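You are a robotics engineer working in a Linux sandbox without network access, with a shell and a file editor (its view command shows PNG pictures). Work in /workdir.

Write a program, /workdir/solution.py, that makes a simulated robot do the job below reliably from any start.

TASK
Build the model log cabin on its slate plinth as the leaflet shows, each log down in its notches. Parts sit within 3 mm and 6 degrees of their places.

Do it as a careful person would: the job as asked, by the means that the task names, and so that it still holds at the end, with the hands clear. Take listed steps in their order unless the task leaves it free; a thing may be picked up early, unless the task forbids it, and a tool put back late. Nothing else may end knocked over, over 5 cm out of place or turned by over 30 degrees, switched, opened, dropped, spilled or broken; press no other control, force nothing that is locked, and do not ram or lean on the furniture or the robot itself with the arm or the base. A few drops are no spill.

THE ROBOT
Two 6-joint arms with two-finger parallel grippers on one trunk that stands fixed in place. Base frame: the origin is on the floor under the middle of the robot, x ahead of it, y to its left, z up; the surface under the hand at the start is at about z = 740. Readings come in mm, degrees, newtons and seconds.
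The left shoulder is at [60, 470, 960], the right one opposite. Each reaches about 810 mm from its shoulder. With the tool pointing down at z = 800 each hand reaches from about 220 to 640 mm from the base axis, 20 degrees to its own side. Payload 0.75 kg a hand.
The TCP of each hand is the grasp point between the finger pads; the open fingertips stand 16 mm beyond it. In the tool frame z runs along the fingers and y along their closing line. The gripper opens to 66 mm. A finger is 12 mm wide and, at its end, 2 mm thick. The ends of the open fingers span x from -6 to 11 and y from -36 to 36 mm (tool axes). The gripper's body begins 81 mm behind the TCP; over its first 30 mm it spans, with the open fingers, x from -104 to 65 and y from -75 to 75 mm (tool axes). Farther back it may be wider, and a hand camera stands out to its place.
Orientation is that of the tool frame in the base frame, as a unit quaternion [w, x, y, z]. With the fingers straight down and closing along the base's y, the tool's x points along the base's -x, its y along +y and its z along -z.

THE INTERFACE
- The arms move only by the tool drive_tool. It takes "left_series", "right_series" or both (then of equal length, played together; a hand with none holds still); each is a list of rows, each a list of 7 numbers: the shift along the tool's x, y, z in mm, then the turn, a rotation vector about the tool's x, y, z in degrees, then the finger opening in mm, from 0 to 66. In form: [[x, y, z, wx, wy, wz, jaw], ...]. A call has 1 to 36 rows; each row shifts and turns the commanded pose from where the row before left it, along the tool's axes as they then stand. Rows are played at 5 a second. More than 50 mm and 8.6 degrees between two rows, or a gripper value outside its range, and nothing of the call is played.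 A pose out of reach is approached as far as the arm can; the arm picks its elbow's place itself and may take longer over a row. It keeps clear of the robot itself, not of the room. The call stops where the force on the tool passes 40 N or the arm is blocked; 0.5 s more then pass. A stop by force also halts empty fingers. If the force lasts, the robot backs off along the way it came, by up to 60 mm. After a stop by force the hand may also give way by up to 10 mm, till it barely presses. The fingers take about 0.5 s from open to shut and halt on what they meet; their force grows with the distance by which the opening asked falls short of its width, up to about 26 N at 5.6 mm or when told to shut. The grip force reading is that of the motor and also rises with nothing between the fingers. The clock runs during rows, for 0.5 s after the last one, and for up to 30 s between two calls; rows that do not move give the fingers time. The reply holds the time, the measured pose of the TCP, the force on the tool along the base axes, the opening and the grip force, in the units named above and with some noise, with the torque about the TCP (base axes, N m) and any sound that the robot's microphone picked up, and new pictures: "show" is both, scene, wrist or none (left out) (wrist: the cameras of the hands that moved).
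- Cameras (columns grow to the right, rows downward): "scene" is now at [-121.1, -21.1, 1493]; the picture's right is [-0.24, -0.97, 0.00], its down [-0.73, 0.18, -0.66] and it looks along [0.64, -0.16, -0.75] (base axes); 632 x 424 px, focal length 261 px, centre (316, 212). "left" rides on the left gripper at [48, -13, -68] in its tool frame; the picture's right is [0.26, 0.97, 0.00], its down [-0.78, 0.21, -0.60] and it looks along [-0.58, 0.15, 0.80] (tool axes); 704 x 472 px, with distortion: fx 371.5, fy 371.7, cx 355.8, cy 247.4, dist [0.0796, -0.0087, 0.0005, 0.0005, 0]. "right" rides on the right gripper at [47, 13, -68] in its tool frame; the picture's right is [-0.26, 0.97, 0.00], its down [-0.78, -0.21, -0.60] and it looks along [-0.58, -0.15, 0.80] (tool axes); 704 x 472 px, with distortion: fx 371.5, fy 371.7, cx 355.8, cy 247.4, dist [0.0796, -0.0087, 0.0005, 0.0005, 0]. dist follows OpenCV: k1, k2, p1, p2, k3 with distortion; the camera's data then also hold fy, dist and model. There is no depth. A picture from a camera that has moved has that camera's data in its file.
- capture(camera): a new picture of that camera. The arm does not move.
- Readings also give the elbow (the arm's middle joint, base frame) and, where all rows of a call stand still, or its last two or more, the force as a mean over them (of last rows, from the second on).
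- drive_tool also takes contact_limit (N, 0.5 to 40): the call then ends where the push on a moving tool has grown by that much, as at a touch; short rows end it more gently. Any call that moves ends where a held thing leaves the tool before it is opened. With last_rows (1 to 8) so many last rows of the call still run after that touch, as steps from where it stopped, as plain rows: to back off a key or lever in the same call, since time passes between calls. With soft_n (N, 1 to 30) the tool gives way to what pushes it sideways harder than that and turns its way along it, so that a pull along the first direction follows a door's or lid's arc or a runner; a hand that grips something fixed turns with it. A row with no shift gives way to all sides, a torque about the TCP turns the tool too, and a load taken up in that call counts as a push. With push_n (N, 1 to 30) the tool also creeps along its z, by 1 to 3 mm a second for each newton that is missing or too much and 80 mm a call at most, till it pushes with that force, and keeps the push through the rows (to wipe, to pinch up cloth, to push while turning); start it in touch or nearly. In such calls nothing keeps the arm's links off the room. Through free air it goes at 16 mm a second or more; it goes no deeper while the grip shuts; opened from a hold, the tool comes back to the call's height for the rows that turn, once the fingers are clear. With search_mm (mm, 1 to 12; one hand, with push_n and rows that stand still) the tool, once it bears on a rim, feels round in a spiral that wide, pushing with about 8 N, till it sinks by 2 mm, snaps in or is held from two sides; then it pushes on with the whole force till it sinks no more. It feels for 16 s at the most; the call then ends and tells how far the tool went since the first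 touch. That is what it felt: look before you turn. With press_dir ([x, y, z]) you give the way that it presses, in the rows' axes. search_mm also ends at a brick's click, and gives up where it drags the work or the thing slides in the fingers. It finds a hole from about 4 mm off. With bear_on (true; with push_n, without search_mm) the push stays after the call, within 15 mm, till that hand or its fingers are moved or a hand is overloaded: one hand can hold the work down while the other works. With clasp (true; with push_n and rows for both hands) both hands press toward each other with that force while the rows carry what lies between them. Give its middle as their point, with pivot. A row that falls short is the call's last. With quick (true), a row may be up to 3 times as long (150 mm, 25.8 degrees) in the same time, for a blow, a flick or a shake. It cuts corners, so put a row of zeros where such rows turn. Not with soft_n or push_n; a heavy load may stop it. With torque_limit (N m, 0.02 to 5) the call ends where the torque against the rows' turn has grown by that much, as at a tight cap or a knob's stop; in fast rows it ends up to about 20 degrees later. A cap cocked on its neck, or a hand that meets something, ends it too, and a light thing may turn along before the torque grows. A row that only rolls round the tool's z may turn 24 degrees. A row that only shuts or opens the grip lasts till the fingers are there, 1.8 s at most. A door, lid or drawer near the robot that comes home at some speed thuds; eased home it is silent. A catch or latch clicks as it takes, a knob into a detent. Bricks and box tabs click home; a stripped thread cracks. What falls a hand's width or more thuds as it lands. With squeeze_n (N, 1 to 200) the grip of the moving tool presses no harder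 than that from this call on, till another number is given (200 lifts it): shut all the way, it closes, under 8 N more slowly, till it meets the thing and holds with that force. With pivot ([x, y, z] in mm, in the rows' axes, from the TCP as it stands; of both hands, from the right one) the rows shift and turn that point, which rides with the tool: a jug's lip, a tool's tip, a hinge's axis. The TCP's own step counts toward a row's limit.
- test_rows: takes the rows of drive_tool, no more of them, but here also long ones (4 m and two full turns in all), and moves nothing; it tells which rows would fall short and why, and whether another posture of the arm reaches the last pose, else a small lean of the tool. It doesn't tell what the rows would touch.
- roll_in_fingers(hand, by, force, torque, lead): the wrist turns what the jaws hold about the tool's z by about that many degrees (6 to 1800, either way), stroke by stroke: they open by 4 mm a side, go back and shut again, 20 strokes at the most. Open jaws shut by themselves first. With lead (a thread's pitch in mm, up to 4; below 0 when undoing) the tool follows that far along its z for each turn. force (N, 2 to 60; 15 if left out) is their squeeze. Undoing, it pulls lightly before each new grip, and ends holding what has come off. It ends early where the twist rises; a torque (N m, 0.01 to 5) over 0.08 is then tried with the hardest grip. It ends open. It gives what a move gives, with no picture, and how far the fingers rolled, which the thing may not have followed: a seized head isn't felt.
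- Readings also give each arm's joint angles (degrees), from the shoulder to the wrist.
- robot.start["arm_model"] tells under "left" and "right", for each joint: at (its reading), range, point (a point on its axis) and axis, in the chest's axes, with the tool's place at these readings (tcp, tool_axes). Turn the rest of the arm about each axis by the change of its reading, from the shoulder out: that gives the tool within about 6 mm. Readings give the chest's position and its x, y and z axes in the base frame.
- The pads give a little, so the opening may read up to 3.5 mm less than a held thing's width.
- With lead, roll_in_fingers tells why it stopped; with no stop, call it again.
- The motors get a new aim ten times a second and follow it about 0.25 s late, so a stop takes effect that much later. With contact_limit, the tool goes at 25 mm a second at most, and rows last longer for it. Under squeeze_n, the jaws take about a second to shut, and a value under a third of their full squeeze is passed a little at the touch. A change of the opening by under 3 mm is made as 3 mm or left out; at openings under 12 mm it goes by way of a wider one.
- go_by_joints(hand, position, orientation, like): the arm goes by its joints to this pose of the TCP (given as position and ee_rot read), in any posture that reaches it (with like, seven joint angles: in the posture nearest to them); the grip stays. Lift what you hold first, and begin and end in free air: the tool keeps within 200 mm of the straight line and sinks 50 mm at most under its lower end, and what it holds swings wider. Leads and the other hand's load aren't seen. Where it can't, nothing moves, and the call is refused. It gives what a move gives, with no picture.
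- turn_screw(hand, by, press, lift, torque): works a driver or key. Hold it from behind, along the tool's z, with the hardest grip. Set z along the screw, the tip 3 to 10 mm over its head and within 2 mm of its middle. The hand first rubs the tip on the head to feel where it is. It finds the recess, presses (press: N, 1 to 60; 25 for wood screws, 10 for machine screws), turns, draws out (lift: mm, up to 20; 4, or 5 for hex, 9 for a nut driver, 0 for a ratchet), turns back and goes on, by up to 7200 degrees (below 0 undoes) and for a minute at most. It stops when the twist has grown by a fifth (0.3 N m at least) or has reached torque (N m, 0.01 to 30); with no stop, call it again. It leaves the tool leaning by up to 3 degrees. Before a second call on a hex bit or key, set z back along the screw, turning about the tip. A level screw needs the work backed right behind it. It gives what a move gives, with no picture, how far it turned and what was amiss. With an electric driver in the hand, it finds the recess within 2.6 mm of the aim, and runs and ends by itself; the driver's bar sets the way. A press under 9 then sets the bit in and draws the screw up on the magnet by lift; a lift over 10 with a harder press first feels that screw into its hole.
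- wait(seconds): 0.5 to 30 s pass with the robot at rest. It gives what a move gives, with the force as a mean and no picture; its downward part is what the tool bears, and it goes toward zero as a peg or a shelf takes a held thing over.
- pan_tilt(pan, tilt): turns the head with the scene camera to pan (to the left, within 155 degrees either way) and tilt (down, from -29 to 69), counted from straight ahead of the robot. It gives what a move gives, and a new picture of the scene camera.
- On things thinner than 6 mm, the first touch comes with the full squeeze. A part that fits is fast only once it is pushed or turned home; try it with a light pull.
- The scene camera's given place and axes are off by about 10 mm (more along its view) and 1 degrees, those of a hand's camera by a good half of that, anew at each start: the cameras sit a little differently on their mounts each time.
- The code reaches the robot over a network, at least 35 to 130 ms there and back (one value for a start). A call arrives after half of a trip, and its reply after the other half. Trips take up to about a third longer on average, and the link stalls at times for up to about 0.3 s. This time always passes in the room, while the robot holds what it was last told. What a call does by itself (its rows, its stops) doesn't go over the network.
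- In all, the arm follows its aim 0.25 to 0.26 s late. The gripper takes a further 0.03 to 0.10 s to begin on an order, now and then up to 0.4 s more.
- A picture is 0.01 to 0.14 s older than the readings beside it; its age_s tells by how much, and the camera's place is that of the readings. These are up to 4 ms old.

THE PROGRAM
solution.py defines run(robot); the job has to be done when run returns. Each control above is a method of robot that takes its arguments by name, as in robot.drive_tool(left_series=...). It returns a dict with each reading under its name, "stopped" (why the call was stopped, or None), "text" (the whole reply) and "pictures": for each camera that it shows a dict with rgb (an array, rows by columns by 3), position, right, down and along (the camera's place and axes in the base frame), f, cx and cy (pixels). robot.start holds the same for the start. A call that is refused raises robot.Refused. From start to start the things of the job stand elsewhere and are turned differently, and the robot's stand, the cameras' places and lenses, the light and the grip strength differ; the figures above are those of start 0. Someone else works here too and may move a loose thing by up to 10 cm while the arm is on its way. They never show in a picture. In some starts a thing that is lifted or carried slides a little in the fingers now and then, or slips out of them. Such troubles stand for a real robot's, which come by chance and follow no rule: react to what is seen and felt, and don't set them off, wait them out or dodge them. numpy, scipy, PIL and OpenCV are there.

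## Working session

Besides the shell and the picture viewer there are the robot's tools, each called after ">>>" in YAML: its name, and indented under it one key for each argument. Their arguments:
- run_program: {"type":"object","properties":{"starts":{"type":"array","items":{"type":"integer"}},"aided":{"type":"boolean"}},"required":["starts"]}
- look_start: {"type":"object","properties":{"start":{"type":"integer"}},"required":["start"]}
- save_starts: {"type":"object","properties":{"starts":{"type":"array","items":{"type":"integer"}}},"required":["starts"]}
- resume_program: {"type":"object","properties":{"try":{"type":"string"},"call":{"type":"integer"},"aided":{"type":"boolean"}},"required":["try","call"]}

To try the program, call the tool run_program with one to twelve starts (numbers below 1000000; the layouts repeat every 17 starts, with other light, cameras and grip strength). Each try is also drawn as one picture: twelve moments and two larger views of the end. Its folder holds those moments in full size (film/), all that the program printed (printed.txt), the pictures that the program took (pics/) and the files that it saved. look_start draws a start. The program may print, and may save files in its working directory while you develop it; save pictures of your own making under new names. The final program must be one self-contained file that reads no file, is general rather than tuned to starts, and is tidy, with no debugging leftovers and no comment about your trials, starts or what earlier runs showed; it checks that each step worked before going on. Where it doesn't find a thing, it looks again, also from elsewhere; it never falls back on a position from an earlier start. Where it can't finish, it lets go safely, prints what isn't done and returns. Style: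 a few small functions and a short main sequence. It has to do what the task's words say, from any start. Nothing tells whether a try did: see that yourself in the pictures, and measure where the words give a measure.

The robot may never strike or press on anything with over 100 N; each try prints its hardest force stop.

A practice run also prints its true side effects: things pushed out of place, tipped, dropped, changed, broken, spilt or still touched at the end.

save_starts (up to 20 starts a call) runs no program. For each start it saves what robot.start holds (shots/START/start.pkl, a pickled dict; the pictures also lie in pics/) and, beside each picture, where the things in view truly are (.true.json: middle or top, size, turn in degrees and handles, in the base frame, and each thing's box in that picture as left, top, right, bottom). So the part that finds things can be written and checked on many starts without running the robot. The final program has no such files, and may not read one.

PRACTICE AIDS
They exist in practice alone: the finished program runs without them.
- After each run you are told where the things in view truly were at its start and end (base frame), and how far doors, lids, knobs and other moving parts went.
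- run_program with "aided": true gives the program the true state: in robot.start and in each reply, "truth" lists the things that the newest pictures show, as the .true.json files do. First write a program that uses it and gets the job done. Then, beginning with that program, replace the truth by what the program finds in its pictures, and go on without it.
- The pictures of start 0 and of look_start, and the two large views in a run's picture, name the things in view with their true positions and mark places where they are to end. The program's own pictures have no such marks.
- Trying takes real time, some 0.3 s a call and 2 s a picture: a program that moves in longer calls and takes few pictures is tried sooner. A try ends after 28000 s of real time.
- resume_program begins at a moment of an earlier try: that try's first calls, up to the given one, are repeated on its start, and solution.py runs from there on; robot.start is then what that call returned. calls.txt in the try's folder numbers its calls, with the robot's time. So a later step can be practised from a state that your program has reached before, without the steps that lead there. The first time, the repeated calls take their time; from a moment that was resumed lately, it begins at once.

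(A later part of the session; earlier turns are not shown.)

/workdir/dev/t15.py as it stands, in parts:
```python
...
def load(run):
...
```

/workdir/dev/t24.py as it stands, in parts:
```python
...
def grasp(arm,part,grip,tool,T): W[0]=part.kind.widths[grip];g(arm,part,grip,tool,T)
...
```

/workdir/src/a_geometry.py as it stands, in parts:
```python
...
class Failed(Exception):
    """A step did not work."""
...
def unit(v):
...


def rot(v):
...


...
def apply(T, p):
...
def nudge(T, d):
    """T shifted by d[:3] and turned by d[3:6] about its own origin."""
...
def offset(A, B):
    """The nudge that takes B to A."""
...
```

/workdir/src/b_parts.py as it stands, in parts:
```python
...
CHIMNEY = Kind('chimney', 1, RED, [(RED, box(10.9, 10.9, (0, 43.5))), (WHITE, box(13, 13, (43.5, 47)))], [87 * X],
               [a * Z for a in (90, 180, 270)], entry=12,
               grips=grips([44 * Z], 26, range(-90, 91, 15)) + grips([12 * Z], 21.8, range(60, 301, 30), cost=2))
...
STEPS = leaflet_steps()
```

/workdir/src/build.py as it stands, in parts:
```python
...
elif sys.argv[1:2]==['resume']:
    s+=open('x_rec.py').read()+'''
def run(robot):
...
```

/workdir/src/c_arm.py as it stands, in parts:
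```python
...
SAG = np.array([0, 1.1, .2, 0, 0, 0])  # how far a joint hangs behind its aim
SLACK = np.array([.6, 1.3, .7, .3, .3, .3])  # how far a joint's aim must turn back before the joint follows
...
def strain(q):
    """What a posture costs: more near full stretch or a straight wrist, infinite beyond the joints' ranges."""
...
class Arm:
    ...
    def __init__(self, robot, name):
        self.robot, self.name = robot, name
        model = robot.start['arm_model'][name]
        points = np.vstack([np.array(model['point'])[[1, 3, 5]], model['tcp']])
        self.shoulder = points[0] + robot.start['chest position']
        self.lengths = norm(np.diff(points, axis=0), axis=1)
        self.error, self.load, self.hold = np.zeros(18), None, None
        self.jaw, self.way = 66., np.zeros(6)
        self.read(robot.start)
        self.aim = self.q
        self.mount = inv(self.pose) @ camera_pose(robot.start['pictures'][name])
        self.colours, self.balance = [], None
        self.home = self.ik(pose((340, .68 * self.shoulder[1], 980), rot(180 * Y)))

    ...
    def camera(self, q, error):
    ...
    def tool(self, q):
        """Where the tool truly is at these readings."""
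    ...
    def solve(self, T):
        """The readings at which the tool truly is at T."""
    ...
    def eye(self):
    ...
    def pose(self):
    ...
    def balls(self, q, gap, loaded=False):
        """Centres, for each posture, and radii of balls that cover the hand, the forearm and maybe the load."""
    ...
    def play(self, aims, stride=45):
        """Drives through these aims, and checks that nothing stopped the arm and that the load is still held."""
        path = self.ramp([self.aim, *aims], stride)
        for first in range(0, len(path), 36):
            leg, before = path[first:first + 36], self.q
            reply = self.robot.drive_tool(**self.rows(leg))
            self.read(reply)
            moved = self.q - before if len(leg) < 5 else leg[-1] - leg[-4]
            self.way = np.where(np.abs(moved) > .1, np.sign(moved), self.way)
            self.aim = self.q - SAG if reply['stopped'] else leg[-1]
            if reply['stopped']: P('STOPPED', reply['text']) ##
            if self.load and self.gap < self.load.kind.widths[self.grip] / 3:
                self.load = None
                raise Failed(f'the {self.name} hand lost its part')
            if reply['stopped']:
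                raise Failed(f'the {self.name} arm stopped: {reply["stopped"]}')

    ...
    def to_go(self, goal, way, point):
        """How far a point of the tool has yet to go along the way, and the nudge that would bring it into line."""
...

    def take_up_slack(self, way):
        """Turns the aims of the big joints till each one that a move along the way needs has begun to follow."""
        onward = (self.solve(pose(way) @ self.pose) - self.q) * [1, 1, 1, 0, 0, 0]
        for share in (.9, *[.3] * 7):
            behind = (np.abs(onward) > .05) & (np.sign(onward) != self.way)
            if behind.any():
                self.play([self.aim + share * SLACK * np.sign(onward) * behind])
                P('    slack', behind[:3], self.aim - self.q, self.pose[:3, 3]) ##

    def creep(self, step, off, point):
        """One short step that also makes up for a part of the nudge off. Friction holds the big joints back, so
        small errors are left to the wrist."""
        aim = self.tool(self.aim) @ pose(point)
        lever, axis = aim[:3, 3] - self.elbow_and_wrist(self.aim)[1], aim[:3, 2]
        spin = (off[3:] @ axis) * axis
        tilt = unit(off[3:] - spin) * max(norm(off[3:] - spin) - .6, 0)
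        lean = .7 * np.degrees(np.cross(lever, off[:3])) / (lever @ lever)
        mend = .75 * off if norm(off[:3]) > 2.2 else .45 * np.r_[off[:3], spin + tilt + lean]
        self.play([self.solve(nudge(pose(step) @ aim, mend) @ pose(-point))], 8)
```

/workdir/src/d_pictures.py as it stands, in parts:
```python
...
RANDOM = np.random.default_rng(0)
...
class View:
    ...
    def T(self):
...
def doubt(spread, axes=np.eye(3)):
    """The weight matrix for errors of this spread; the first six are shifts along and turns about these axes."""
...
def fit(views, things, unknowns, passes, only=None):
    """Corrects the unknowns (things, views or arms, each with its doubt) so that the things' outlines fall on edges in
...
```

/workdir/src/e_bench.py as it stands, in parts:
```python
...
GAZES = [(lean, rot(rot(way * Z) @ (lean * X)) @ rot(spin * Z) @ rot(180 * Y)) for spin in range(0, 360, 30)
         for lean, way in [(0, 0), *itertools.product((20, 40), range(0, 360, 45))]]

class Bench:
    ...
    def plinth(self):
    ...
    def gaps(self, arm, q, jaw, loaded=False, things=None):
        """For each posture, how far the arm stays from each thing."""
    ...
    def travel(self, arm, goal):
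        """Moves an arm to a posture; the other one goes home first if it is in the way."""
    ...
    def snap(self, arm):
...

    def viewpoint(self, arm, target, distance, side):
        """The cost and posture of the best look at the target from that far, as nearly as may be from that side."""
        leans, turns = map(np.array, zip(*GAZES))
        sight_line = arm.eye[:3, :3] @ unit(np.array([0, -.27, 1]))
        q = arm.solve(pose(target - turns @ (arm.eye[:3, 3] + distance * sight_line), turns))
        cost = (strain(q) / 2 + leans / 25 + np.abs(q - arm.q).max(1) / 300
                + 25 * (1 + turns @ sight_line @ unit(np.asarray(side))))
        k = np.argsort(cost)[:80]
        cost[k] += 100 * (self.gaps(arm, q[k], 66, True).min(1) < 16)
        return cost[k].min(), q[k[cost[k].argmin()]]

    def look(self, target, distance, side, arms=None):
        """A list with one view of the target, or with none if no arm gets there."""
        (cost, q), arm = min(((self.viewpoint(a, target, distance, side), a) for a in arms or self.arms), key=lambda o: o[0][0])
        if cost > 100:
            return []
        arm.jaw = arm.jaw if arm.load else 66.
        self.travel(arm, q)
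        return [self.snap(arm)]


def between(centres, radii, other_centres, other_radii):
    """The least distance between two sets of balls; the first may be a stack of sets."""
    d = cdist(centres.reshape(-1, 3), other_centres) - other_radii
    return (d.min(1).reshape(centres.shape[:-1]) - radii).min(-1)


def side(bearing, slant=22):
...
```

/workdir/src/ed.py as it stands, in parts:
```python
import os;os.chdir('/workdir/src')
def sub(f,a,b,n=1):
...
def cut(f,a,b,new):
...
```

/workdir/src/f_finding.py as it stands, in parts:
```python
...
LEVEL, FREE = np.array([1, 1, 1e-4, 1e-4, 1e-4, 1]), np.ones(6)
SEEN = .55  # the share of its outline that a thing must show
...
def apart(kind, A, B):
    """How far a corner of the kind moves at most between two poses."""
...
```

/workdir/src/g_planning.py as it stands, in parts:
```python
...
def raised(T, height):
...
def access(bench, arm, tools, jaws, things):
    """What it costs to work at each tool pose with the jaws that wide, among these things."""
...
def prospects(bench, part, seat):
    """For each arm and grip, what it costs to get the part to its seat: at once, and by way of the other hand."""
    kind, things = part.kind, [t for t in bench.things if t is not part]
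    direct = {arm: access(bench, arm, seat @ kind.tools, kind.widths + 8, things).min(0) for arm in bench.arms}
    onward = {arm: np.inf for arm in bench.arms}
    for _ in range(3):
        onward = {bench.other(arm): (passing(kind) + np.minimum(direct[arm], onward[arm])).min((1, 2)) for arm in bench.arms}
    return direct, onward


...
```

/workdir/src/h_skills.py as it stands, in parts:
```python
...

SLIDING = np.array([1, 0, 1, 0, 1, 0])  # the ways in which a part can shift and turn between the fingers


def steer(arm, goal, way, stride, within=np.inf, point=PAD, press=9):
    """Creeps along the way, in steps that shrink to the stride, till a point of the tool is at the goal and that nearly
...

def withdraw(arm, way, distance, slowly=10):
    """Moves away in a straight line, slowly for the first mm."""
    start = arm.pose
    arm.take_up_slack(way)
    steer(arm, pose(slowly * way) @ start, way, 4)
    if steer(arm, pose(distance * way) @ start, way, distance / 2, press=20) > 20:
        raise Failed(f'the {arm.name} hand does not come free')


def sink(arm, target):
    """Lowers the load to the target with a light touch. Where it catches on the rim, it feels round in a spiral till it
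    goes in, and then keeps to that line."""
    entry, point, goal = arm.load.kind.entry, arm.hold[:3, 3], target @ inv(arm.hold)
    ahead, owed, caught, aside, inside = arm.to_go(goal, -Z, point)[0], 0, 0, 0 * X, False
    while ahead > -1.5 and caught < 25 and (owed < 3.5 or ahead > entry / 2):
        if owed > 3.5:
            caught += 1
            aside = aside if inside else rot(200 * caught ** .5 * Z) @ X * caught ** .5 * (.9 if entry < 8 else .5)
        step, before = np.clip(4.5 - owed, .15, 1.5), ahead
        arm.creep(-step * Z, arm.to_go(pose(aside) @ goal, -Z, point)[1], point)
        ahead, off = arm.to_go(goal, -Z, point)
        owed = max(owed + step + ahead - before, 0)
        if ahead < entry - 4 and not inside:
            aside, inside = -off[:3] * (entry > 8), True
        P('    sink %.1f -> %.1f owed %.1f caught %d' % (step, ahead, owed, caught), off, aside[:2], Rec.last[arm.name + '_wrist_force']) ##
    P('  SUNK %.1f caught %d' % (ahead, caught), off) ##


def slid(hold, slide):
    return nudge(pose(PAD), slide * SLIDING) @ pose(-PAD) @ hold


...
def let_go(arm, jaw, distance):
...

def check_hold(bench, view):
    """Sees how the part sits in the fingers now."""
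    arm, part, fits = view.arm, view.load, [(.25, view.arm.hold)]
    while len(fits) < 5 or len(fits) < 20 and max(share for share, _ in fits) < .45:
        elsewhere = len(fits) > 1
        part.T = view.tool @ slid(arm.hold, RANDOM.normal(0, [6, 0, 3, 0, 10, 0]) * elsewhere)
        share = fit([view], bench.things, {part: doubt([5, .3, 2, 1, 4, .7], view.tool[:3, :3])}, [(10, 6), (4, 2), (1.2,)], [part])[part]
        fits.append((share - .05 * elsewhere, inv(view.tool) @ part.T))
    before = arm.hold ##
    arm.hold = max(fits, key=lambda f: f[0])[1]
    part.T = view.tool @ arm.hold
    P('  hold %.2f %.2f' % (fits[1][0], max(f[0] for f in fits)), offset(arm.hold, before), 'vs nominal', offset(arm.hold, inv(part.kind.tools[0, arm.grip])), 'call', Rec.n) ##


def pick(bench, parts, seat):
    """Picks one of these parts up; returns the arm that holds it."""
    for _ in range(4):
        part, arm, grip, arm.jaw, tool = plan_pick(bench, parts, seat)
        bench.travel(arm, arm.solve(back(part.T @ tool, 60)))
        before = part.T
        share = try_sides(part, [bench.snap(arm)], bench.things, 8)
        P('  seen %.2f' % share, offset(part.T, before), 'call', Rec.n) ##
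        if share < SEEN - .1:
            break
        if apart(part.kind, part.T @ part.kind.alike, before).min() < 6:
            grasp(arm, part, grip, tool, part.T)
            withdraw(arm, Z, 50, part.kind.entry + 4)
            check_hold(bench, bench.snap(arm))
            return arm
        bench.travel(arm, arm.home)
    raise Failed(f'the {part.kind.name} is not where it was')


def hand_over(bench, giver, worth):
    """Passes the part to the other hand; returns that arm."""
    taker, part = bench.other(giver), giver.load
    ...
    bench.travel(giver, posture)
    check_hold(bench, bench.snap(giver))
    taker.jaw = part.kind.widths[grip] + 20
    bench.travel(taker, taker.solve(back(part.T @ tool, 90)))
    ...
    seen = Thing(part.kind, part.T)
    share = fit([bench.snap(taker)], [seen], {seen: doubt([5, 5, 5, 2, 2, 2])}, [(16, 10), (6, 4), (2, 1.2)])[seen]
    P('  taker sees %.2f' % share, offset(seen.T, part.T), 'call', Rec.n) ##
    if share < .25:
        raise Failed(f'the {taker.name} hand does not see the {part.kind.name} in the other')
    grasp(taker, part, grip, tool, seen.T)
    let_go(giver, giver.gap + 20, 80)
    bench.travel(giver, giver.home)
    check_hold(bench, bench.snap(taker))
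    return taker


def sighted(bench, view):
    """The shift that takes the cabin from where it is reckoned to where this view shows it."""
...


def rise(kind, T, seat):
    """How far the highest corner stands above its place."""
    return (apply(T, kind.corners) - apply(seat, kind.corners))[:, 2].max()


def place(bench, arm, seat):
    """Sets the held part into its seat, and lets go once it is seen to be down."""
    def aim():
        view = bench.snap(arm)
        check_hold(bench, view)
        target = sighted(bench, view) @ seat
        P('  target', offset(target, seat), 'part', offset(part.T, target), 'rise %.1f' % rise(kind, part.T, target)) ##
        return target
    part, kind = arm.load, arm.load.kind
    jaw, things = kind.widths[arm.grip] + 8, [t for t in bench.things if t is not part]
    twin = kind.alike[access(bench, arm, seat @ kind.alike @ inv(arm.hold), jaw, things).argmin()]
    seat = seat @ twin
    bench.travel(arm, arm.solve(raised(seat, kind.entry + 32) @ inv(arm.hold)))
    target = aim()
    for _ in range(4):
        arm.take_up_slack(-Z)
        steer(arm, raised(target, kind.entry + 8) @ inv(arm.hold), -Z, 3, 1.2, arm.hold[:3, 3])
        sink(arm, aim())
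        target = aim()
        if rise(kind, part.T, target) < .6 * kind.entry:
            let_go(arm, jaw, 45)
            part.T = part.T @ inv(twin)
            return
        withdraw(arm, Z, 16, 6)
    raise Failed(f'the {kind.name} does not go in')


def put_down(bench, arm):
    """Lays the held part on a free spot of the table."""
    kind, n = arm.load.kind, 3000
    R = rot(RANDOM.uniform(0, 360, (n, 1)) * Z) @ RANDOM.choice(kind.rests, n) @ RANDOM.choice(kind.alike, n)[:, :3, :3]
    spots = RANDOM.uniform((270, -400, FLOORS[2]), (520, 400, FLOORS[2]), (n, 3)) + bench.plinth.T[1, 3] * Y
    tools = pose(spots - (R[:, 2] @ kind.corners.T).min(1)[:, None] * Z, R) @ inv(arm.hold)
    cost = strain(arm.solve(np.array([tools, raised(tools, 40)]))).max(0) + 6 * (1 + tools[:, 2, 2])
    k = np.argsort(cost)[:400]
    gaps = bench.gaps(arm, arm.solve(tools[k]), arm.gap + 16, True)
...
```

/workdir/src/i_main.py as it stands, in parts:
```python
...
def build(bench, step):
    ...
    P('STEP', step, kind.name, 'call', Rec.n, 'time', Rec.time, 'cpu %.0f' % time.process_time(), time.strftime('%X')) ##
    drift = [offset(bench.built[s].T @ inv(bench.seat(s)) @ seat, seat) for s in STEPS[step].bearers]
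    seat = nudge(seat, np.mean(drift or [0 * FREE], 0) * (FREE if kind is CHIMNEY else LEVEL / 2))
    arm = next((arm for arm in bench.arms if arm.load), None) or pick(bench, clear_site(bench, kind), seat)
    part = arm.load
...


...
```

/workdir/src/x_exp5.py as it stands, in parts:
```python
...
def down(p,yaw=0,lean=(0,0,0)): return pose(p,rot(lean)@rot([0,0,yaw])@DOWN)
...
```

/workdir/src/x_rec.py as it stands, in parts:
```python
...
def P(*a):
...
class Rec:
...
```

View /workdir/dev/v.png

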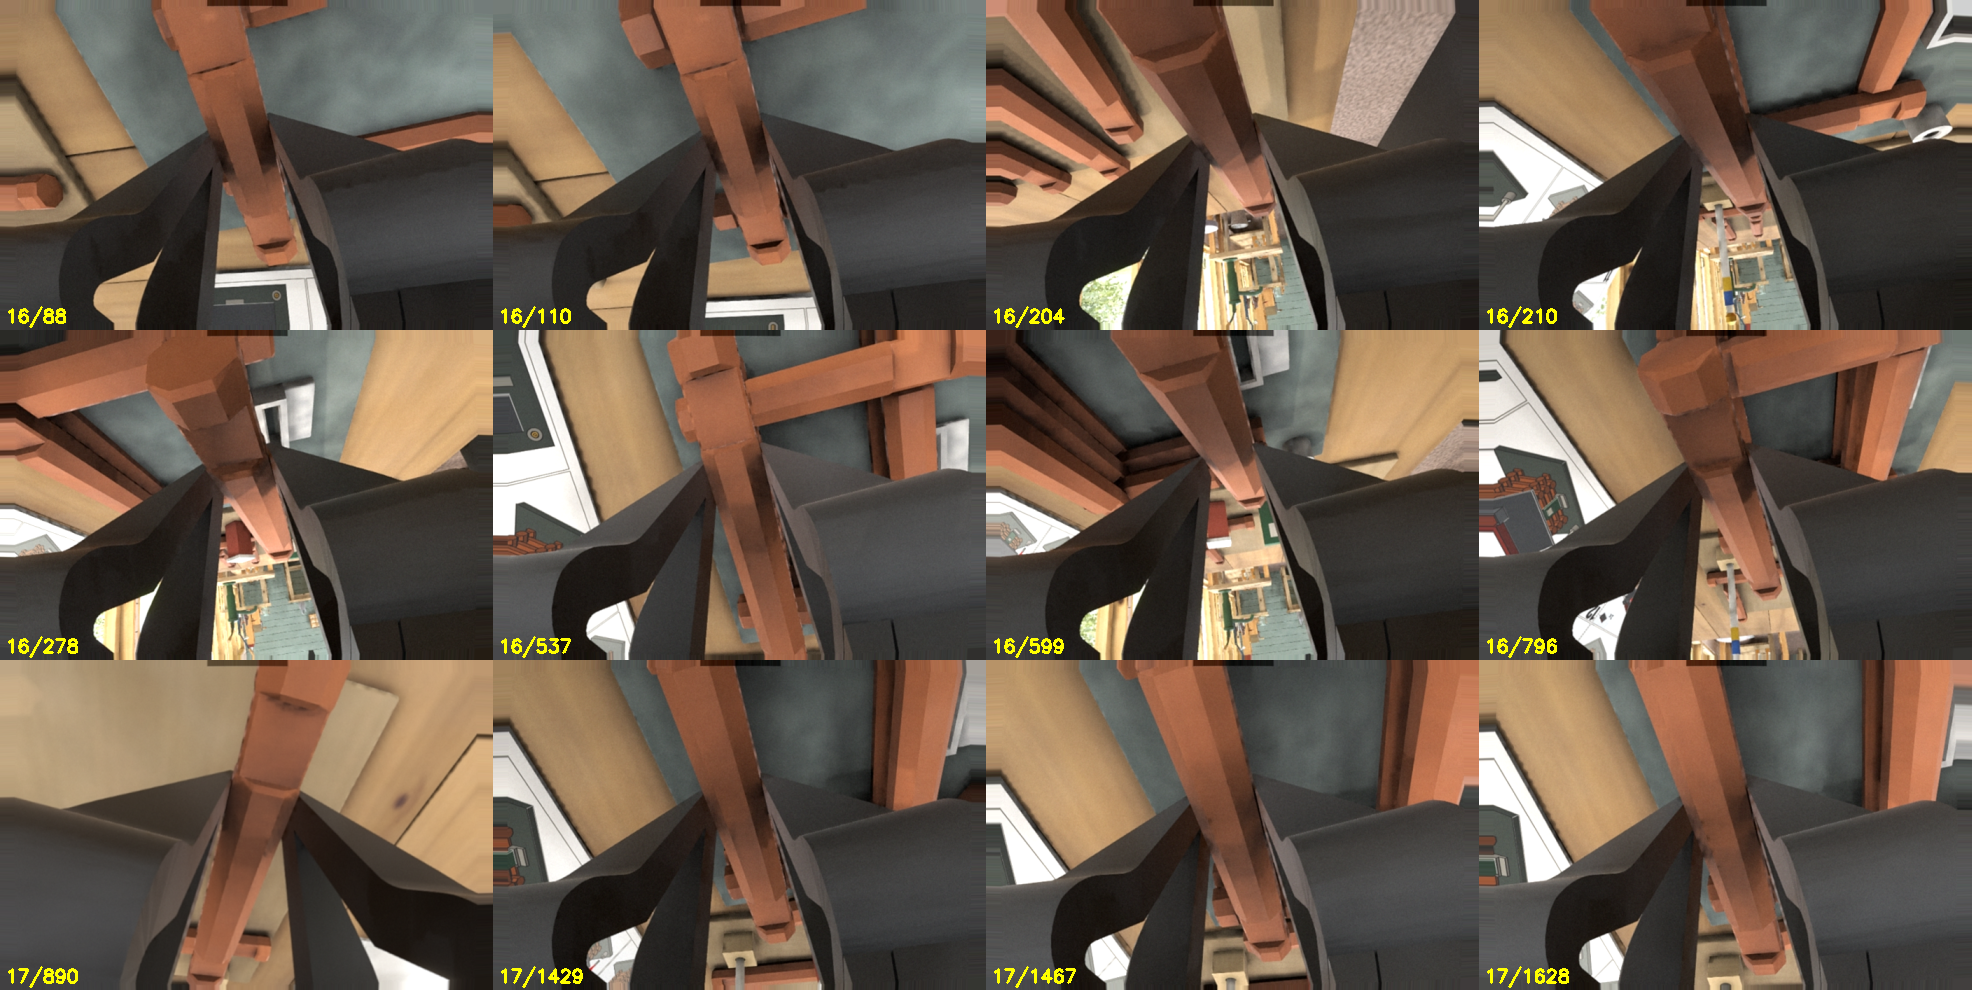

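```bash
cd /workdir; awk '/call 916/,/INSPECT 10/' runs/017_start0/out.txt | cut -c1-150 | head -75
```

```text
  hold 0.65 0.65 [0.51 0.07 0.23 0.12 0.36 0.14] vs nominal [ 1.78  0.12 -0.28  0.29  1.5  -0.09] call 916
  cabin [0.83 0.   0.57 0.   0.   0.   0.   0.   0.   0.   0.23 0.57] [ 0.14  0.11 -0.57 -0.03  0.06 -0.08  0.02]
  target [-0.12 -0.04  0.62  0.03 -0.06  0.08] part [-2.62 -0.4  31.47 -0.8   0.42 -0.14] rise 32.6
    slack [False False  True] [-0.28 -1.43 -0.02  0.18  0.37 -0.21] [ 411.43 -198.54  859.38]
    creep 6.5 -> 18.4 owed 6.4 [ 1.26 -1.1   0.   -0.08 -0.09 -0.22]
    creep 6.4 -> 12.8 owed 7.3 [-0.03 -0.74  0.   -0.09  0.05 -0.03]
    creep 4.5 -> 7.8 owed 6.7 [ 0.89  0.06  0.   -0.02  0.11  0.15]
    creep 3.0 -> 5.0 owed 6.9 [ 0.71 -0.35  0.   -0.02  0.11  0.15]
    creep 3.0 -> 2.0 owed 7.0 [ 0.75 -0.38  0.   -0.03 -0.03 -0.03]
    creep 2.0 -> 0.5 owed 7.4 [-1.44  0.57  0.    0.13  0.44  0.13]
    creep 0.5 -> -0.8 owed 6.7 [0.11 1.08 0.   0.2  0.22 0.01]
  hold 0.55 0.55 [ 0.01  0.01 -0.01 -0.03  0.32  0.07] vs nominal [ 1.79  0.13 -0.29  0.25  1.83 -0.02] call 925
  cabin [0.83 0.   0.42 0.   0.   0.   0.   0.   0.   0.   0.19 0.31] [ 0.13  0.14 -0.68 -0.03  0.15  0.08  0.01]
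  target [ 0.18 -0.1   0.74  0.03 -0.15 -0.08] part [-0.43 -1.03 11.5  -0.53 -0.1   0.09] rise 12.3
    sink 1.5 -> 10.4 owed 0.4 caught 0 [ 0.89  1.19  0.    0.47 -0.16 -0.05] [0. 0.] [-1.3, -0.4, 2.3]
    sink 1.5 -> 8.9 owed 0.4 caught 0 [-0.82  0.8   0.    0.45  0.46  0.22] [0. 0.] [1.6, 0.5, 1.9]
    sink 1.5 -> 8.5 owed 1.5 caught 0 [-0.82  0.8   0.    0.45  0.46  0.22] [0. 0.] [2.0, 0.7, 2.5]
    sink 1.5 -> 6.8 owed 1.3 caught 0 [0.14 0.26 0.   0.36 0.23 0.1 ] [0. 0.] [0.1, 0.3, 1.6]
    sink 1.5 -> 4.5 owed 0.5 caught 0 [ 0.45 -0.19  0.    0.01  0.23 -0.06] [0. 0.] [1.9, 0.5, 3.3]
    sink 1.5 -> 4.2 owed 1.7 caught 0 [-0.08 -0.26  0.   -0.17  0.38 -0.04] [0. 0.] [-0.4, 1.3, 4.4]
    sink 1.5 -> 4.0 owed 3.0 caught 0 [ 0.12 -0.65  0.   -0.43  0.44  0.05] [0. 0.] [-0.2, 0.1, 7.0]
    sink 1.5 -> 3.7 owed 4.2 caught 0 [-0.39 -0.59  0.   -0.52  0.52  0.06] [0. 0.] [-1.9, -1.8, 10.0]
    sink 0.3 -> 3.3 owed 4.0 caught 1 [-0.67  0.11  0.   -0.45  0.43  0.12] [-0.85 -0.31] [-3.1, -2.6, 7.5]
    sink 0.5 -> 3.2 owed 4.4 caught 2 [-0.67  0.11  0.   -0.45  0.43  0.12] [ 0.28 -1.24] [-3.6, -1.6, 8.0]
    sink 0.1 -> 3.2 owed 4.6 caught 3 [-0.67  0.11  0.   -0.45  0.43  0.12] [ 1.52 -0.37] [-2.9, -1.0, 8.1]
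    sink 0.1 -> 3.2 owed 4.7 caught 4 [-0.67  0.11  0.   -0.45  0.43  0.12] [1.38 1.16] [-5.0, -3.6, 8.3]
    sink 0.1 -> 3.1 owed 4.7 caught 5 [-0.77  0.01  0.   -0.45  0.43  0.12] [0.1  2.01] [-4.6, -3.3, 9.8]
    sink 0.1 -> 3.1 owed 4.9 caught 6 [-1.05 -0.07  0.   -0.16  0.34  0.28] [-1.41  1.69] [-4.7, -3.2, 8.8]
    sink 0.1 -> 3.1 owed 5.0 caught 7 [-1.15 -0.1   0.    0.01  0.35  0.28] [-2.34  0.45] [-1.0, -2.1, 9.7]
    sink 0.1 -> 1.3 owed 3.4 caught 8 [ 0.38  0.7   0.    0.36 -0.28  0.19] [-2.29 -1.1 ] [1.3, -1.8, 5.0]
    sink 1.1 -> 1.2 owed 4.4 caught 8 [ 0.58  0.7   0.    0.36 -0.28  0.19] [-2.29 -1.1 ] [-1.0, -1.6, 6.3]
  SUNK 1.2 caught 8 [ 0.58  0.7   0.    0.36 -0.28  0.19]
  hold 0.53 0.53 [-0.14  0.01  0.05 -0.08  1.1  -0.04] vs nominal [ 1.65  0.14 -0.24  0.17  2.93 -0.06] call 943
  cabin [0.84 0.   0.09 0.   0.   0.   0.   0.   0.   0.   0.22 0.  ] [-0.07 -0.01 -0.25 -0.09  0.07  0.05 -0.04]
  target [ 0.21  0.12  0.37  0.09 -0.07 -0.05] part [-0.63 -0.77  1.54 -1.52  0.17 -0.16] rise 3.7
    slack [False  True False] [ 0.47 -1.43  0.58  0.13 -0.17 -0.16] [ 413.44 -198.49  829.97]
    creep 4.0 -> 5.5 owed 3.6 [ 2.76  0.76  0.   -0.07 -0.37 -0.3 ]
    creep 4.0 -> 5.0 owed 7.1 [ 4.42  1.58  0.    0.3  -0.71 -0.1 ]
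    creep 4.0 -> 2.6 owed 8.8 [ 3.13  1.63  0.    0.36 -0.29 -0.13]
    creep 2.6 -> -0.6 owed 8.1 [ 0.8  -0.06  0.    0.29 -0.24  0.04]
    creep 8.0 -> 2.8 owed 1.4 [ 0.77 -1.    0.    0.05 -0.31 -0.14]
    creep 2.8 -> -1.2 owed 0.2 [ 0.65 -0.88  0.    0.05 -0.29 -0.23]
    slack [False  True False] [ 0.23 -0.81 -0.43 -0.01 -0.47  0.28] [ 413.53 -198.56  846.56]
    slack [False  True False] [ 0.18 -0.67 -0.43  0.06 -0.15  0.09] [ 414.03 -198.37  844.74]
    creep 3.0 -> 3.0 owed 1.9 [-1.09 -1.57  0.    1.38  0.01  0.01]
    creep 3.0 -> 2.4 owed 4.4 [-1.92 -3.15  0.    0.86  0.16 -0.05]
    creep 2.4 -> -0.6 owed 3.8 [-0.34 -1.06  0.    0.23 -0.08 -0.34]
  hold 0.54 0.54 [ 0.06  0.01 -0.28 -0.08 -0.56  0.09] vs nominal [ 1.7   0.16 -0.52  0.09  2.37  0.03] call 956
  cabin [0.74 0.   0.45 0.   0.   0.   0.   0.   0.   0.   0.09 0.36] [-0.21 -0.92  1.16 -0.15 -0.16  0.1  -0.06]
  target [ 0.1   1.12 -1.    0.15  0.16 -0.1 ] part [ 0.46 -0.08 13.43  0.26 -0.01  0.32] rise 13.8
    sink 1.5 -> 12.3 owed 0.3 caught 0 [ 0.66  0.5   0.   -0.17 -0.07 -0.33] [0. 0.] [0.3, 0.7, 1.3]
    sink 1.5 -> 11.1 owed 0.7 caught 0 [ 0.54 -0.45  0.   -0.61  0.12 -0.06] [0. 0.] [-0.7, 0.7, 1.9]
    sink 1.5 -> 9.4 owed 0.5 caught 0 [ 0.75 -0.27  0.   -0.61  0.11 -0.05] [0. 0.] [0.2, 1.2, 2.6]
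    sink 1.5 -> 8.9 owed 1.5 caught 0 [ 0.72 -0.27  0.   -0.62  0.27 -0.03] [0. 0.] [0.3, 0.8, 2.7]
    sink 1.5 -> 6.8 owed 0.9 caught 0 [ 0.55  0.77  0.   -0.19  0.2   0.05] [0. 0.] [-0.3, 0.1, 3.1]
    sink 1.5 -> 6.5 owed 2.1 caught 0 [ 0.22  0.68  0.   -0.18  0.35  0.16] [0. 0.] [-1.2, -1.1, 5.0]
    sink 1.5 -> 6.3 owed 3.3 caught 0 [-0.18  0.44  0.   -0.27  0.41  0.25] [0. 0.] [-3.0, -1.6, 8.2]
    sink 1.2 -> 5.9 owed 4.1 caught 0 [-0.76  0.1   0.   -0.61  0.37  0.41] [0. 0.] [-5.8, -4.3, 11.4]
    sink 0.4 -> 5.9 owed 4.5 caught 1 [-0.96 -0.26  0.   -0.79  0.35  0.48] [-0.85 -0.31] [-4.3, -2.5, 10.8]
    sink 0.1 -> 6.0 owed 4.7 caught 2 [-1.36 -0.75  0.   -0.78  0.36  0.4 ] [ 0.28 -1.24] [-1.3, -0.5, 10.2]
    sink 0.1 -> 6.1 owed 5.0 caught 3 [-1.45 -0.72  0.   -0.71  0.3   0.31] [ 1.52 -0.37] [-3.2, -2.3, 7.6]
    sink 0.1 -> 6.0 owed 5.1 caught 4 [-1.44 -0.57  0.   -0.8   0.24  0.13] [1.38 1.16] [-3.0, -0.4, 7.8]
    sink 0.1 -> 6.0 owed 5.2 caught 5 [-1.55 -0.5   0.   -0.63  0.25  0.13] [0.1  2.01] [-4.6, -3.8, 8.6]
    sink 0.1 -> 5.9 owed 5.3 caught 6 [-1.35 -0.52  0.   -0.44  0.24  0.22] [-1.41  1.69] [-0.5, -2.4, 9.3]
    sink 0.1 -> 5.9 owed 5.4 caught 7 [-1.07 -0.63  0.    0.01  0.33  0.32] [-2.34  0.45] [1.0, -0.4, 9.3]
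    sink 0.1 -> 6.0 owed 5.7 caught 8 [-0.36 -0.59  0.    0.09  0.26  0.31] [-2.29 -1.1 ] [6.1, 2.2, 8.7]
    sink 0.1 -> 2.4 owed 2.3 caught 9 [ 5.45  3.08  0.    0.51 -0.24 -0.09] [-1.35 -2.34] [3.6, 1.6, 2.4]
    sink 1.5 -> 1.9 owed 3.3 caught 9 [ 5.54  3.27  0.    0.5  -0.21 -0.25] [-1.35 -2.34] [-0.8, -1.4, 4.7]
    sink 1.2 -> 1.4 owed 3.9 caught 9 [ 4.48  3.14  0.   -0.04 -0.36 -0.53] [-1.35 -2.34] [-4.6, -4.0, 9.2]
  SUNK 1.4 caught 9 [ 4.48  3.14  0.   -0.04 -0.36 -0.53]
  hold 0.65 0.65 [ 0.41 -0.01 -0.01 -0.01  0.68 -0.03] vs nominal [ 2.11  0.14 -0.53  0.08  3.05 -0.  ] call 976
  cabin [0.82 0.   0.   0.   0.   0.   0.   0.   0.   0.19 0.34 0.  ] [-0.3  -1.78  0.08  0.15  0.33 -0.58 -0.05]
  target [-0.04  1.72 -0.21 -0.15 -0.33  0.58] part [-4.29 -4.13  0.47 -0.34  0.79 -0.11] rise 1.0
    slack [False  True False] [-0.13 -1.53 -0.43  0.08 -0.02 -0.37] [ 408.88 -200.46  822.91]
    slack [False  True False] [-0.13 -1.88 -0.47  0.17 -0.13 -0.28] [ 408.38 -200.87  822.93]
```

```bash
cd /workdir/src; cp -r /workdir/src /tmp/src_bak17; cat > /tmp/e1.py <<'E'
import sys;sys.path.insert(0,'/workdir/src')
from ed import *
sub('c_arm.py','''            moved = self.q - before if len(leg) < 5 else leg[-1] - leg[-4]
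            self.way = np.where(np.abs(moved) > .1, np.sign(moved), self.way)
''','')
sub('c_arm.py','leg, before = path[first:first + 36], self.q','leg = path[first:first + 36]')
sub('c_arm.py','''        self.error, self.load, self.hold = np.zeros(18), None, None
        self.jaw, self.way = 66., np.zeros(6)
''','''        self.error, self.jaw = np.zeros(18), 66.
        self.load = self.grip = self.hold = None
''')
cut('c_arm.py','    def take_up_slack','    def creep','''    def take_up_slack(self, way):
        """Turns the aims of the big joints till each one that a move along the way needs has begun to follow."""
        onward = (self.solve(pose(way) @ self.pose) - self.q) * [1, 1, 1, 0, 0, 0]
        behind = np.sign(onward) * (np.abs(onward) > .06)
        for _ in range(12):
            if not behind.any():
                break
            step, before = .2 * SLACK + np.maximum(behind * (self.q - SAG - self.aim), 0), self.q
            self.play([self.aim + step * behind])
            P('    slack', behind[:3], self.aim - self.q, self.pose[:3, 3]) ##
            behind *= behind * (self.q - before) < .4 * step

''')
sub('e_bench.py','itertools.product((20, 40), range(0, 360, 45))','itertools.product((20, 40, 60, 80), range(0, 360, 30))')
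cut('e_bench.py','    def viewpoint','def between(','''    def viewpoint(self, arm, target, distance, side):
        """The cost and posture of the best look at the target from that far, as nearly as may be from that side."""
        leans, turns = map(np.array, zip(*GAZES))
        sight_line, other = arm.eye[:3, :3] @ unit(np.array([0, -.27, 1])), self.other(arm)
        q = arm.solve(pose(target - turns @ (arm.eye[:3, 3] + distance * sight_line), turns))
        cost = (strain(q) / 2 + (leans / 35) ** 2 + np.abs(q - arm.q).max(1) / 300 + distance / 40 + 4 * bool(arm.load)
                + 25 * (1 + turns @ sight_line @ unit(side)))
        k = np.argsort(cost)[:120]
        cost[k] += 100 * (self.gaps(arm, q[k], 66, True).min(1) < 16)
        cost[k] += 100 * bool(other.load) * (between(*arm.balls(q[k], 66), *other.balls(other.q, 66, True)) < 50)
        return cost[k].min(), q[k[cost[k].argmin()]]

    def look(self, target, distances, sides, arms=None):
        """A list with one view of the target, from the best of these distances and sides; empty if no arm gets there."""
        options = itertools.product(arms or self.arms, np.atleast_1d(distances), np.atleast_2d(sides))
        (cost, q), arm = min(((self.viewpoint(arm, target, *rest), arm) for arm, *rest in options), key=lambda o: o[0][0])
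        if cost > 100:
            return []
        arm.jaw = arm.jaw if arm.load else 66.
        self.travel(arm, q)
        return [self.snap(arm)]


''')
sub('g_planning.py','kind.widths + 8, things','kind.widths + 16, things')
cut('h_skills.py','def withdraw','def slid','''def withdraw(arm, way, distance, slowly=10):
    """Moves away in a straight line, slowly for the first mm."""
    start = arm.pose
    arm.take_up_slack(way)
    steer(arm, pose(slowly * way) @ start, way, 3)
    if steer(arm, pose(distance * way) @ start, way, distance / 2, press=20) > 20:
        raise Failed(f'the {arm.name} hand does not come free')


def sink(arm, target):
    """Lowers the load to the target with a light touch. A peg that catches on the rim feels round in a spiral till it
    goes in, and then keeps to that line; other parts would drag the cabin along, and stop."""
    entry, point, goal = arm.load.kind.entry, arm.hold[:3, 3], target @ inv(arm.hold)
    arm.take_up_slack(-Z)
    steer(arm, raised(goal, entry + 7), -Z, 3, 1.2, point)
    ahead, owed, caught, aside, inside = arm.to_go(goal, -Z, point)[0], 0, 0, 0 * X, entry < 10
    while ahead > -2 and caught < (2 if entry < 10 else 40) and (owed < TOUCH or ahead > entry / 4):
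        if owed > TOUCH:
            caught += 1
            aside = aside if inside else rot(140 * caught ** .5 * Z) @ X * .35 * (caught - 1) ** .5
        step, before = np.clip(TOUCH + .5 - owed, .1, 1.4), ahead
        arm.creep(-step * Z, arm.to_go(pose(aside) @ goal, -Z, point)[1], point)
        ahead, off = arm.to_go(goal, -Z, point)
        owed = max(owed + step + ahead - before, 0)
        if ahead < entry - 4 and not inside:
            aside, inside = -off[:3], True
        P('    sink %.1f -> %.1f owed %.1f caught %d' % (step, ahead, owed, caught), off, aside[:2], Rec.last[arm.name + '_wrist_force']) ##
    P('  SUNK %.1f caught %d' % (ahead, caught), off) ##


''')
sub('h_skills.py',"between the fingers\n","between the fingers\nTOUCH = 2.3  # how far the aim runs ahead of a part that touches lightly\n")
cut('h_skills.py','def check_hold','def pick','''def refit_load(part, tool, views, things, spread, tries):
    """Fits a held part to the views, also trying whether it has slid in the fingers; returns the share found."""
    hold, fits = inv(tool) @ part.T, []
    while len(fits) < tries and (len(fits) < 4 or max(share for share, _ in fits) < SEEN):
        part.T = tool @ slid(hold, RANDOM.normal(0, [6, 0, 3, 0, 10, 0]) * bool(fits))
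        share = fit(views, things, {part: doubt(spread, tool[:3, :3])}, [(14, 8), (6, 4), (3, 2), (1.2,)], [part])[part]
        fits.append((share - .04 * bool(fits), part.T))
    share, part.T = max(fits, key=lambda f: f[0])
    P('  hold %.2f %.2f' % (fits[0][0], share), offset(inv(tool) @ part.T, hold), 'call', Rec.n) ##
    if share < .25:
        raise Failed(f'the {part.kind.name} does not show in the hand')


''')
sub('h_skills.py','''            check_hold(bench, bench.snap(arm))
''','')
sub('h_skills.py','''    check_hold(bench, bench.snap(giver))
''','')
sub('h_skills.py','''    check_hold(bench, bench.snap(taker))
''','')
cut('h_skills.py','    share = fit([bench.snap(taker)]','    grasp(taker','''    refit_load(seen, giver.pose, [bench.snap(taker)], [seen], [5, 5, 5, 2, 3, 2], 20)
''')
cut('h_skills.py','def sighted','def put_down','''def rise(kind, T, seat):
    """How far the highest corner stands above its place."""
    return (apply(T, kind.corners) - apply(seat, kind.corners))[:, 2].max()


def bearing_seat(bench, step):
    """The step's seat as the parts that bear it now stand, with the play in the notches used to bring it home."""
    kind, seat, bearers = STEPS[step].kind, bench.seat(step), STEPS[step].bearers
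    drifts = [bench.built[s].T @ inv(bench.seat(s)) for s in bearers]
    if len(drifts) < 2:
        return drifts[0] @ seat if drifts else seat
    spots = apply(seat, np.clip(apply(inv(seat), [bench.seat(s)[:3, 3] for s in bearers]), kind.low, kind.high))
    moves, levers = np.array([apply(*pair) for pair in zip(drifts, spots)]) - spots, spots - spots.mean(0)
    drift = LEVEL * np.r_[moves.mean(0), np.degrees(np.cross(levers, moves).sum(0)) / (levers ** 2).sum()]
    return nudge(seat, drift - np.clip(drift, -.4, .4))


def take_aim(bench, step, side_view, tries):
    """From the carrying hand's own view and the other's from the side, finds how the part sits in the fingers, and
    where its seat and its place in the leaflet are as that arm reckons."""
    arm = bench.other(side_view.arm)
    view, cabin = bench.snap(arm), [bench.plinth, *bench.built.values()]
    reckoned, views = view.T, {view: doubt([1.2, 1.2, 1, .25, .25, .3, .2]), side_view: doubt([5, 5, 5, 1, 1, 1, .2])}
    share = fit([side_view], bench.things, {side_view: views[side_view]}, [(14, 8), (6, 4), (3, 2)], cabin[:1])[bench.plinth]
    if share < .35:
        raise Failed('the plinth is not where it was')
    bearers = {bench.built[s]: doubt(.5 * LEVEL) for s in STEPS[step].bearers}
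    shares = fit(views, bench.things, views | bearers, [(5, 3), (3, 2), (1.2,)], cabin) ##
    P('  cabin %.2f' % share, np.array([shares[t] for t in cabin[:1] + cabin[-3:]]), view.error[:6], side_view.error[:6]) ##
    shift = reckoned @ inv(view.T)
    side_view.error[:6] = offset(shift @ side_view.T, side_view.arm.camera(side_view.q, side_view.arm.error))
    refit_load(arm.load, view.tool, views, bench.things, [5, .3, 3, 1, 4, .6], tries)
    arm.hold = inv(view.tool) @ arm.load.T
    seats = shift @ np.array([bearing_seat(bench, step), bench.seat(step)])
    twins = arm.load.kind.alike
    seats = seats @ twins[apart(arm.load.kind, seats[0] @ twins, arm.load.T).argmin()]
    P('  aim: vs nominal', offset(arm.hold, inv(arm.load.kind.tools[0, arm.grip])), 'seat', inplinth(bench, seats[0], seats[1]), 'part', inplinth(bench, arm.load.T, seats[1]), 'rise %.1f' % rise(arm.load.kind, arm.load.T, seats[0])) ##
    return seats


def place(bench, arm, step):
    """Sets the held part into its seat, draws the cabin straight with it if need be, and lets go once it is seen to
    be down."""
    part, kind, seat, other = arm.load, arm.load.kind, bench.seat(step), bench.other(arm)
    jaw, things = kind.widths[arm.grip] + 16, [t for t in bench.things if t is not part]
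    twin = kind.alike[access(bench, arm, seat @ kind.alike @ inv(arm.hold), jaw, things).argmin()]
    bench.travel(arm, arm.solve(raised(seat @ twin, kind.entry + 36) @ inv(arm.hold)))
    sides = [s * arm.pose[:3, 1] + .3 * Z for s in (1, -1)]
    for side_view in bench.look(part.middle - 40 * Z, (230, 280, 340), sides, [other]):
        P('  watch', other.q, arm.pose[:3, :3].T @ (side_view.T[:3, 3] - part.middle)) ##
        for _ in range(2):
            sink(arm, take_aim(bench, step, side_view, 20)[0])
            seat, true_place = take_aim(bench, step, bench.snap(other), 1)
            if rise(kind, part.T, seat) < 1.8 + kind.entry / 4:
                if norm((part.T - true_place)[:2, 3]) > 1.5 and STEPS[step].bearers:
                    arm.take_up_slack(Z)
                    steer(arm, raised(true_place, -5) @ inv(arm.hold), Z, 1, .3, arm.hold[:3, 3])
                    P('  STRAIGHTENED', inplinth(bench, part.T, true_place)) ##
                let_go(arm, jaw, 45)
                part.T = part.T @ inv(twin)
                return
            withdraw(arm, Z, 36, 6)
            side_view = bench.snap(other)
    raise Failed(f'the {kind.name} does not go in')


''')
sub('i_main.py','''    drift = [offset(bench.built[s].T @ inv(bench.seat(s)) @ seat, seat) for s in STEPS[step].bearers]
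    seat = nudge(seat, np.mean(drift or [0 * FREE], 0) * (FREE if kind is CHIMNEY else LEVEL / 2))
''','')
sub('i_main.py','place(bench, arm, seat)','place(bench, arm, step)')
open('x_rec.py','a').write('''def inplinth(bench, A, B):
    return offset(inv(bench.plinth.T) @ A, inv(bench.plinth.T) @ B)
''')
E
python /tmp/e1.py; cat ../dev/t24.py; cat ../dev/fake.py | head -60
```

```text
import sys;sys.path.insert(0,'/workdir/dev')
from off import *
# smoke test with a kinematic robot and stale pictures
run='016_start0'
R=[r for i,(n,k,r) in zip(range(70),records(run))];pic={h:[r['pictures'][h] for r in R if h in r.get('pictures',{})][-1] for h in('left','right')}
class F:
    Refused=KeyError;start=R[0]
    def __init__(s): s.r=dict(R[0],stopped=None,text='')
    def drive_tool(s,**k):
        for a in b.arms:
            h=a.name
            for row in k.get(h+'_series',[]):
                assert norm(row[:3])<=50 and norm(row[3:6])<=8.6,row
                s.T[h]=s.T[h]@pose(row[:3],rot(row[3:6]));s.r[h+'_finger_gap']=max(row[6],W[0])
            T=a.fk(a.ik(s.T[h])+SAG);s.r[h+'_position']=T[:3,3];s.r[h+'_ee_rot']=np.roll(Rotation.from_matrix(T[:3,:3]).as_quat(),1)
        Rec.last=s.r;Rec.n+=1
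        return dict(s.r)
    def go_by_joints(s,**k): return s.r
    def test_rows(s,**k): return {}
    def capture(s,camera): return dict(pictures=pic)
os.chdir('/tmp');f=F();b=restore(f'/workdir/runs/{run}/bench_866.pkl',f);f.T={a.name:a.fk(a.aim) for a in b.arms};W=[0]
for s,p in b.built.items(): p.T=b.seat(s)
S.fit=lambda views,things,*a:{t:.7 for t in things}
S.mottle=lambda l,v,t:np.arange(4.)
g=S.grasp
def grasp(arm,part,grip,tool,T): W[0]=part.kind.widths[grip];g(arm,part,grip,tool,T)
S.grasp=grasp
S.P=lambda *a:None if a[0].startswith('  ') else print(*a)
S.assemble(b)
p=b.built.pop(17);p.T=pose((300,0,749.3));put_down(b,pick(b,[p],p.T));print(p.T)
import sys,pickle,json,os;sys.path.insert(0,'/workdir')
import solution as S,numpy as np
class Fake:
    Refused=KeyError
    def __init__(s,n):
        s.start=pickle.load(open(f'/workdir/shots/{n}/start.pkl','rb'));s.start['truth']=json.load(open(f'/workdir/shots/{n}/pics/000_scene.true.json'))['things']
        s.r=dict(s.start);s.T={h:S.pose(s.r[h+'_position'],S.Rotation.from_quat(np.roll(s.r[h+'_ee_rot'],-1)).as_matrix()) for h in('left','right')}
    def drive_tool(s,**k):
        for h in s.T:
            for row in k.get(h+'_series',[]):
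                assert np.linalg.norm(row[:3])<=50 and np.linalg.norm(row[3:6])<=8.6,row
                s.T[h]=s.T[h]@S.pose(row[:3],S.rot(row[3:6]));s.r[h+'_finger_gap']=row[6]
            s.r[h+'_position']=s.T[h][:3,3];s.r[h+'_ee_rot']=np.roll(S.Rotation.from_matrix(s.T[h][:3,:3]).as_quat(),1)
        return dict(s.r)
    def capture(s,camera): return dict(s.r)
if __name__=='__main__':
    os.chdir('/tmp');S.run(Fake(int(sys.argv[1])));print(open('out.txt').read())
```

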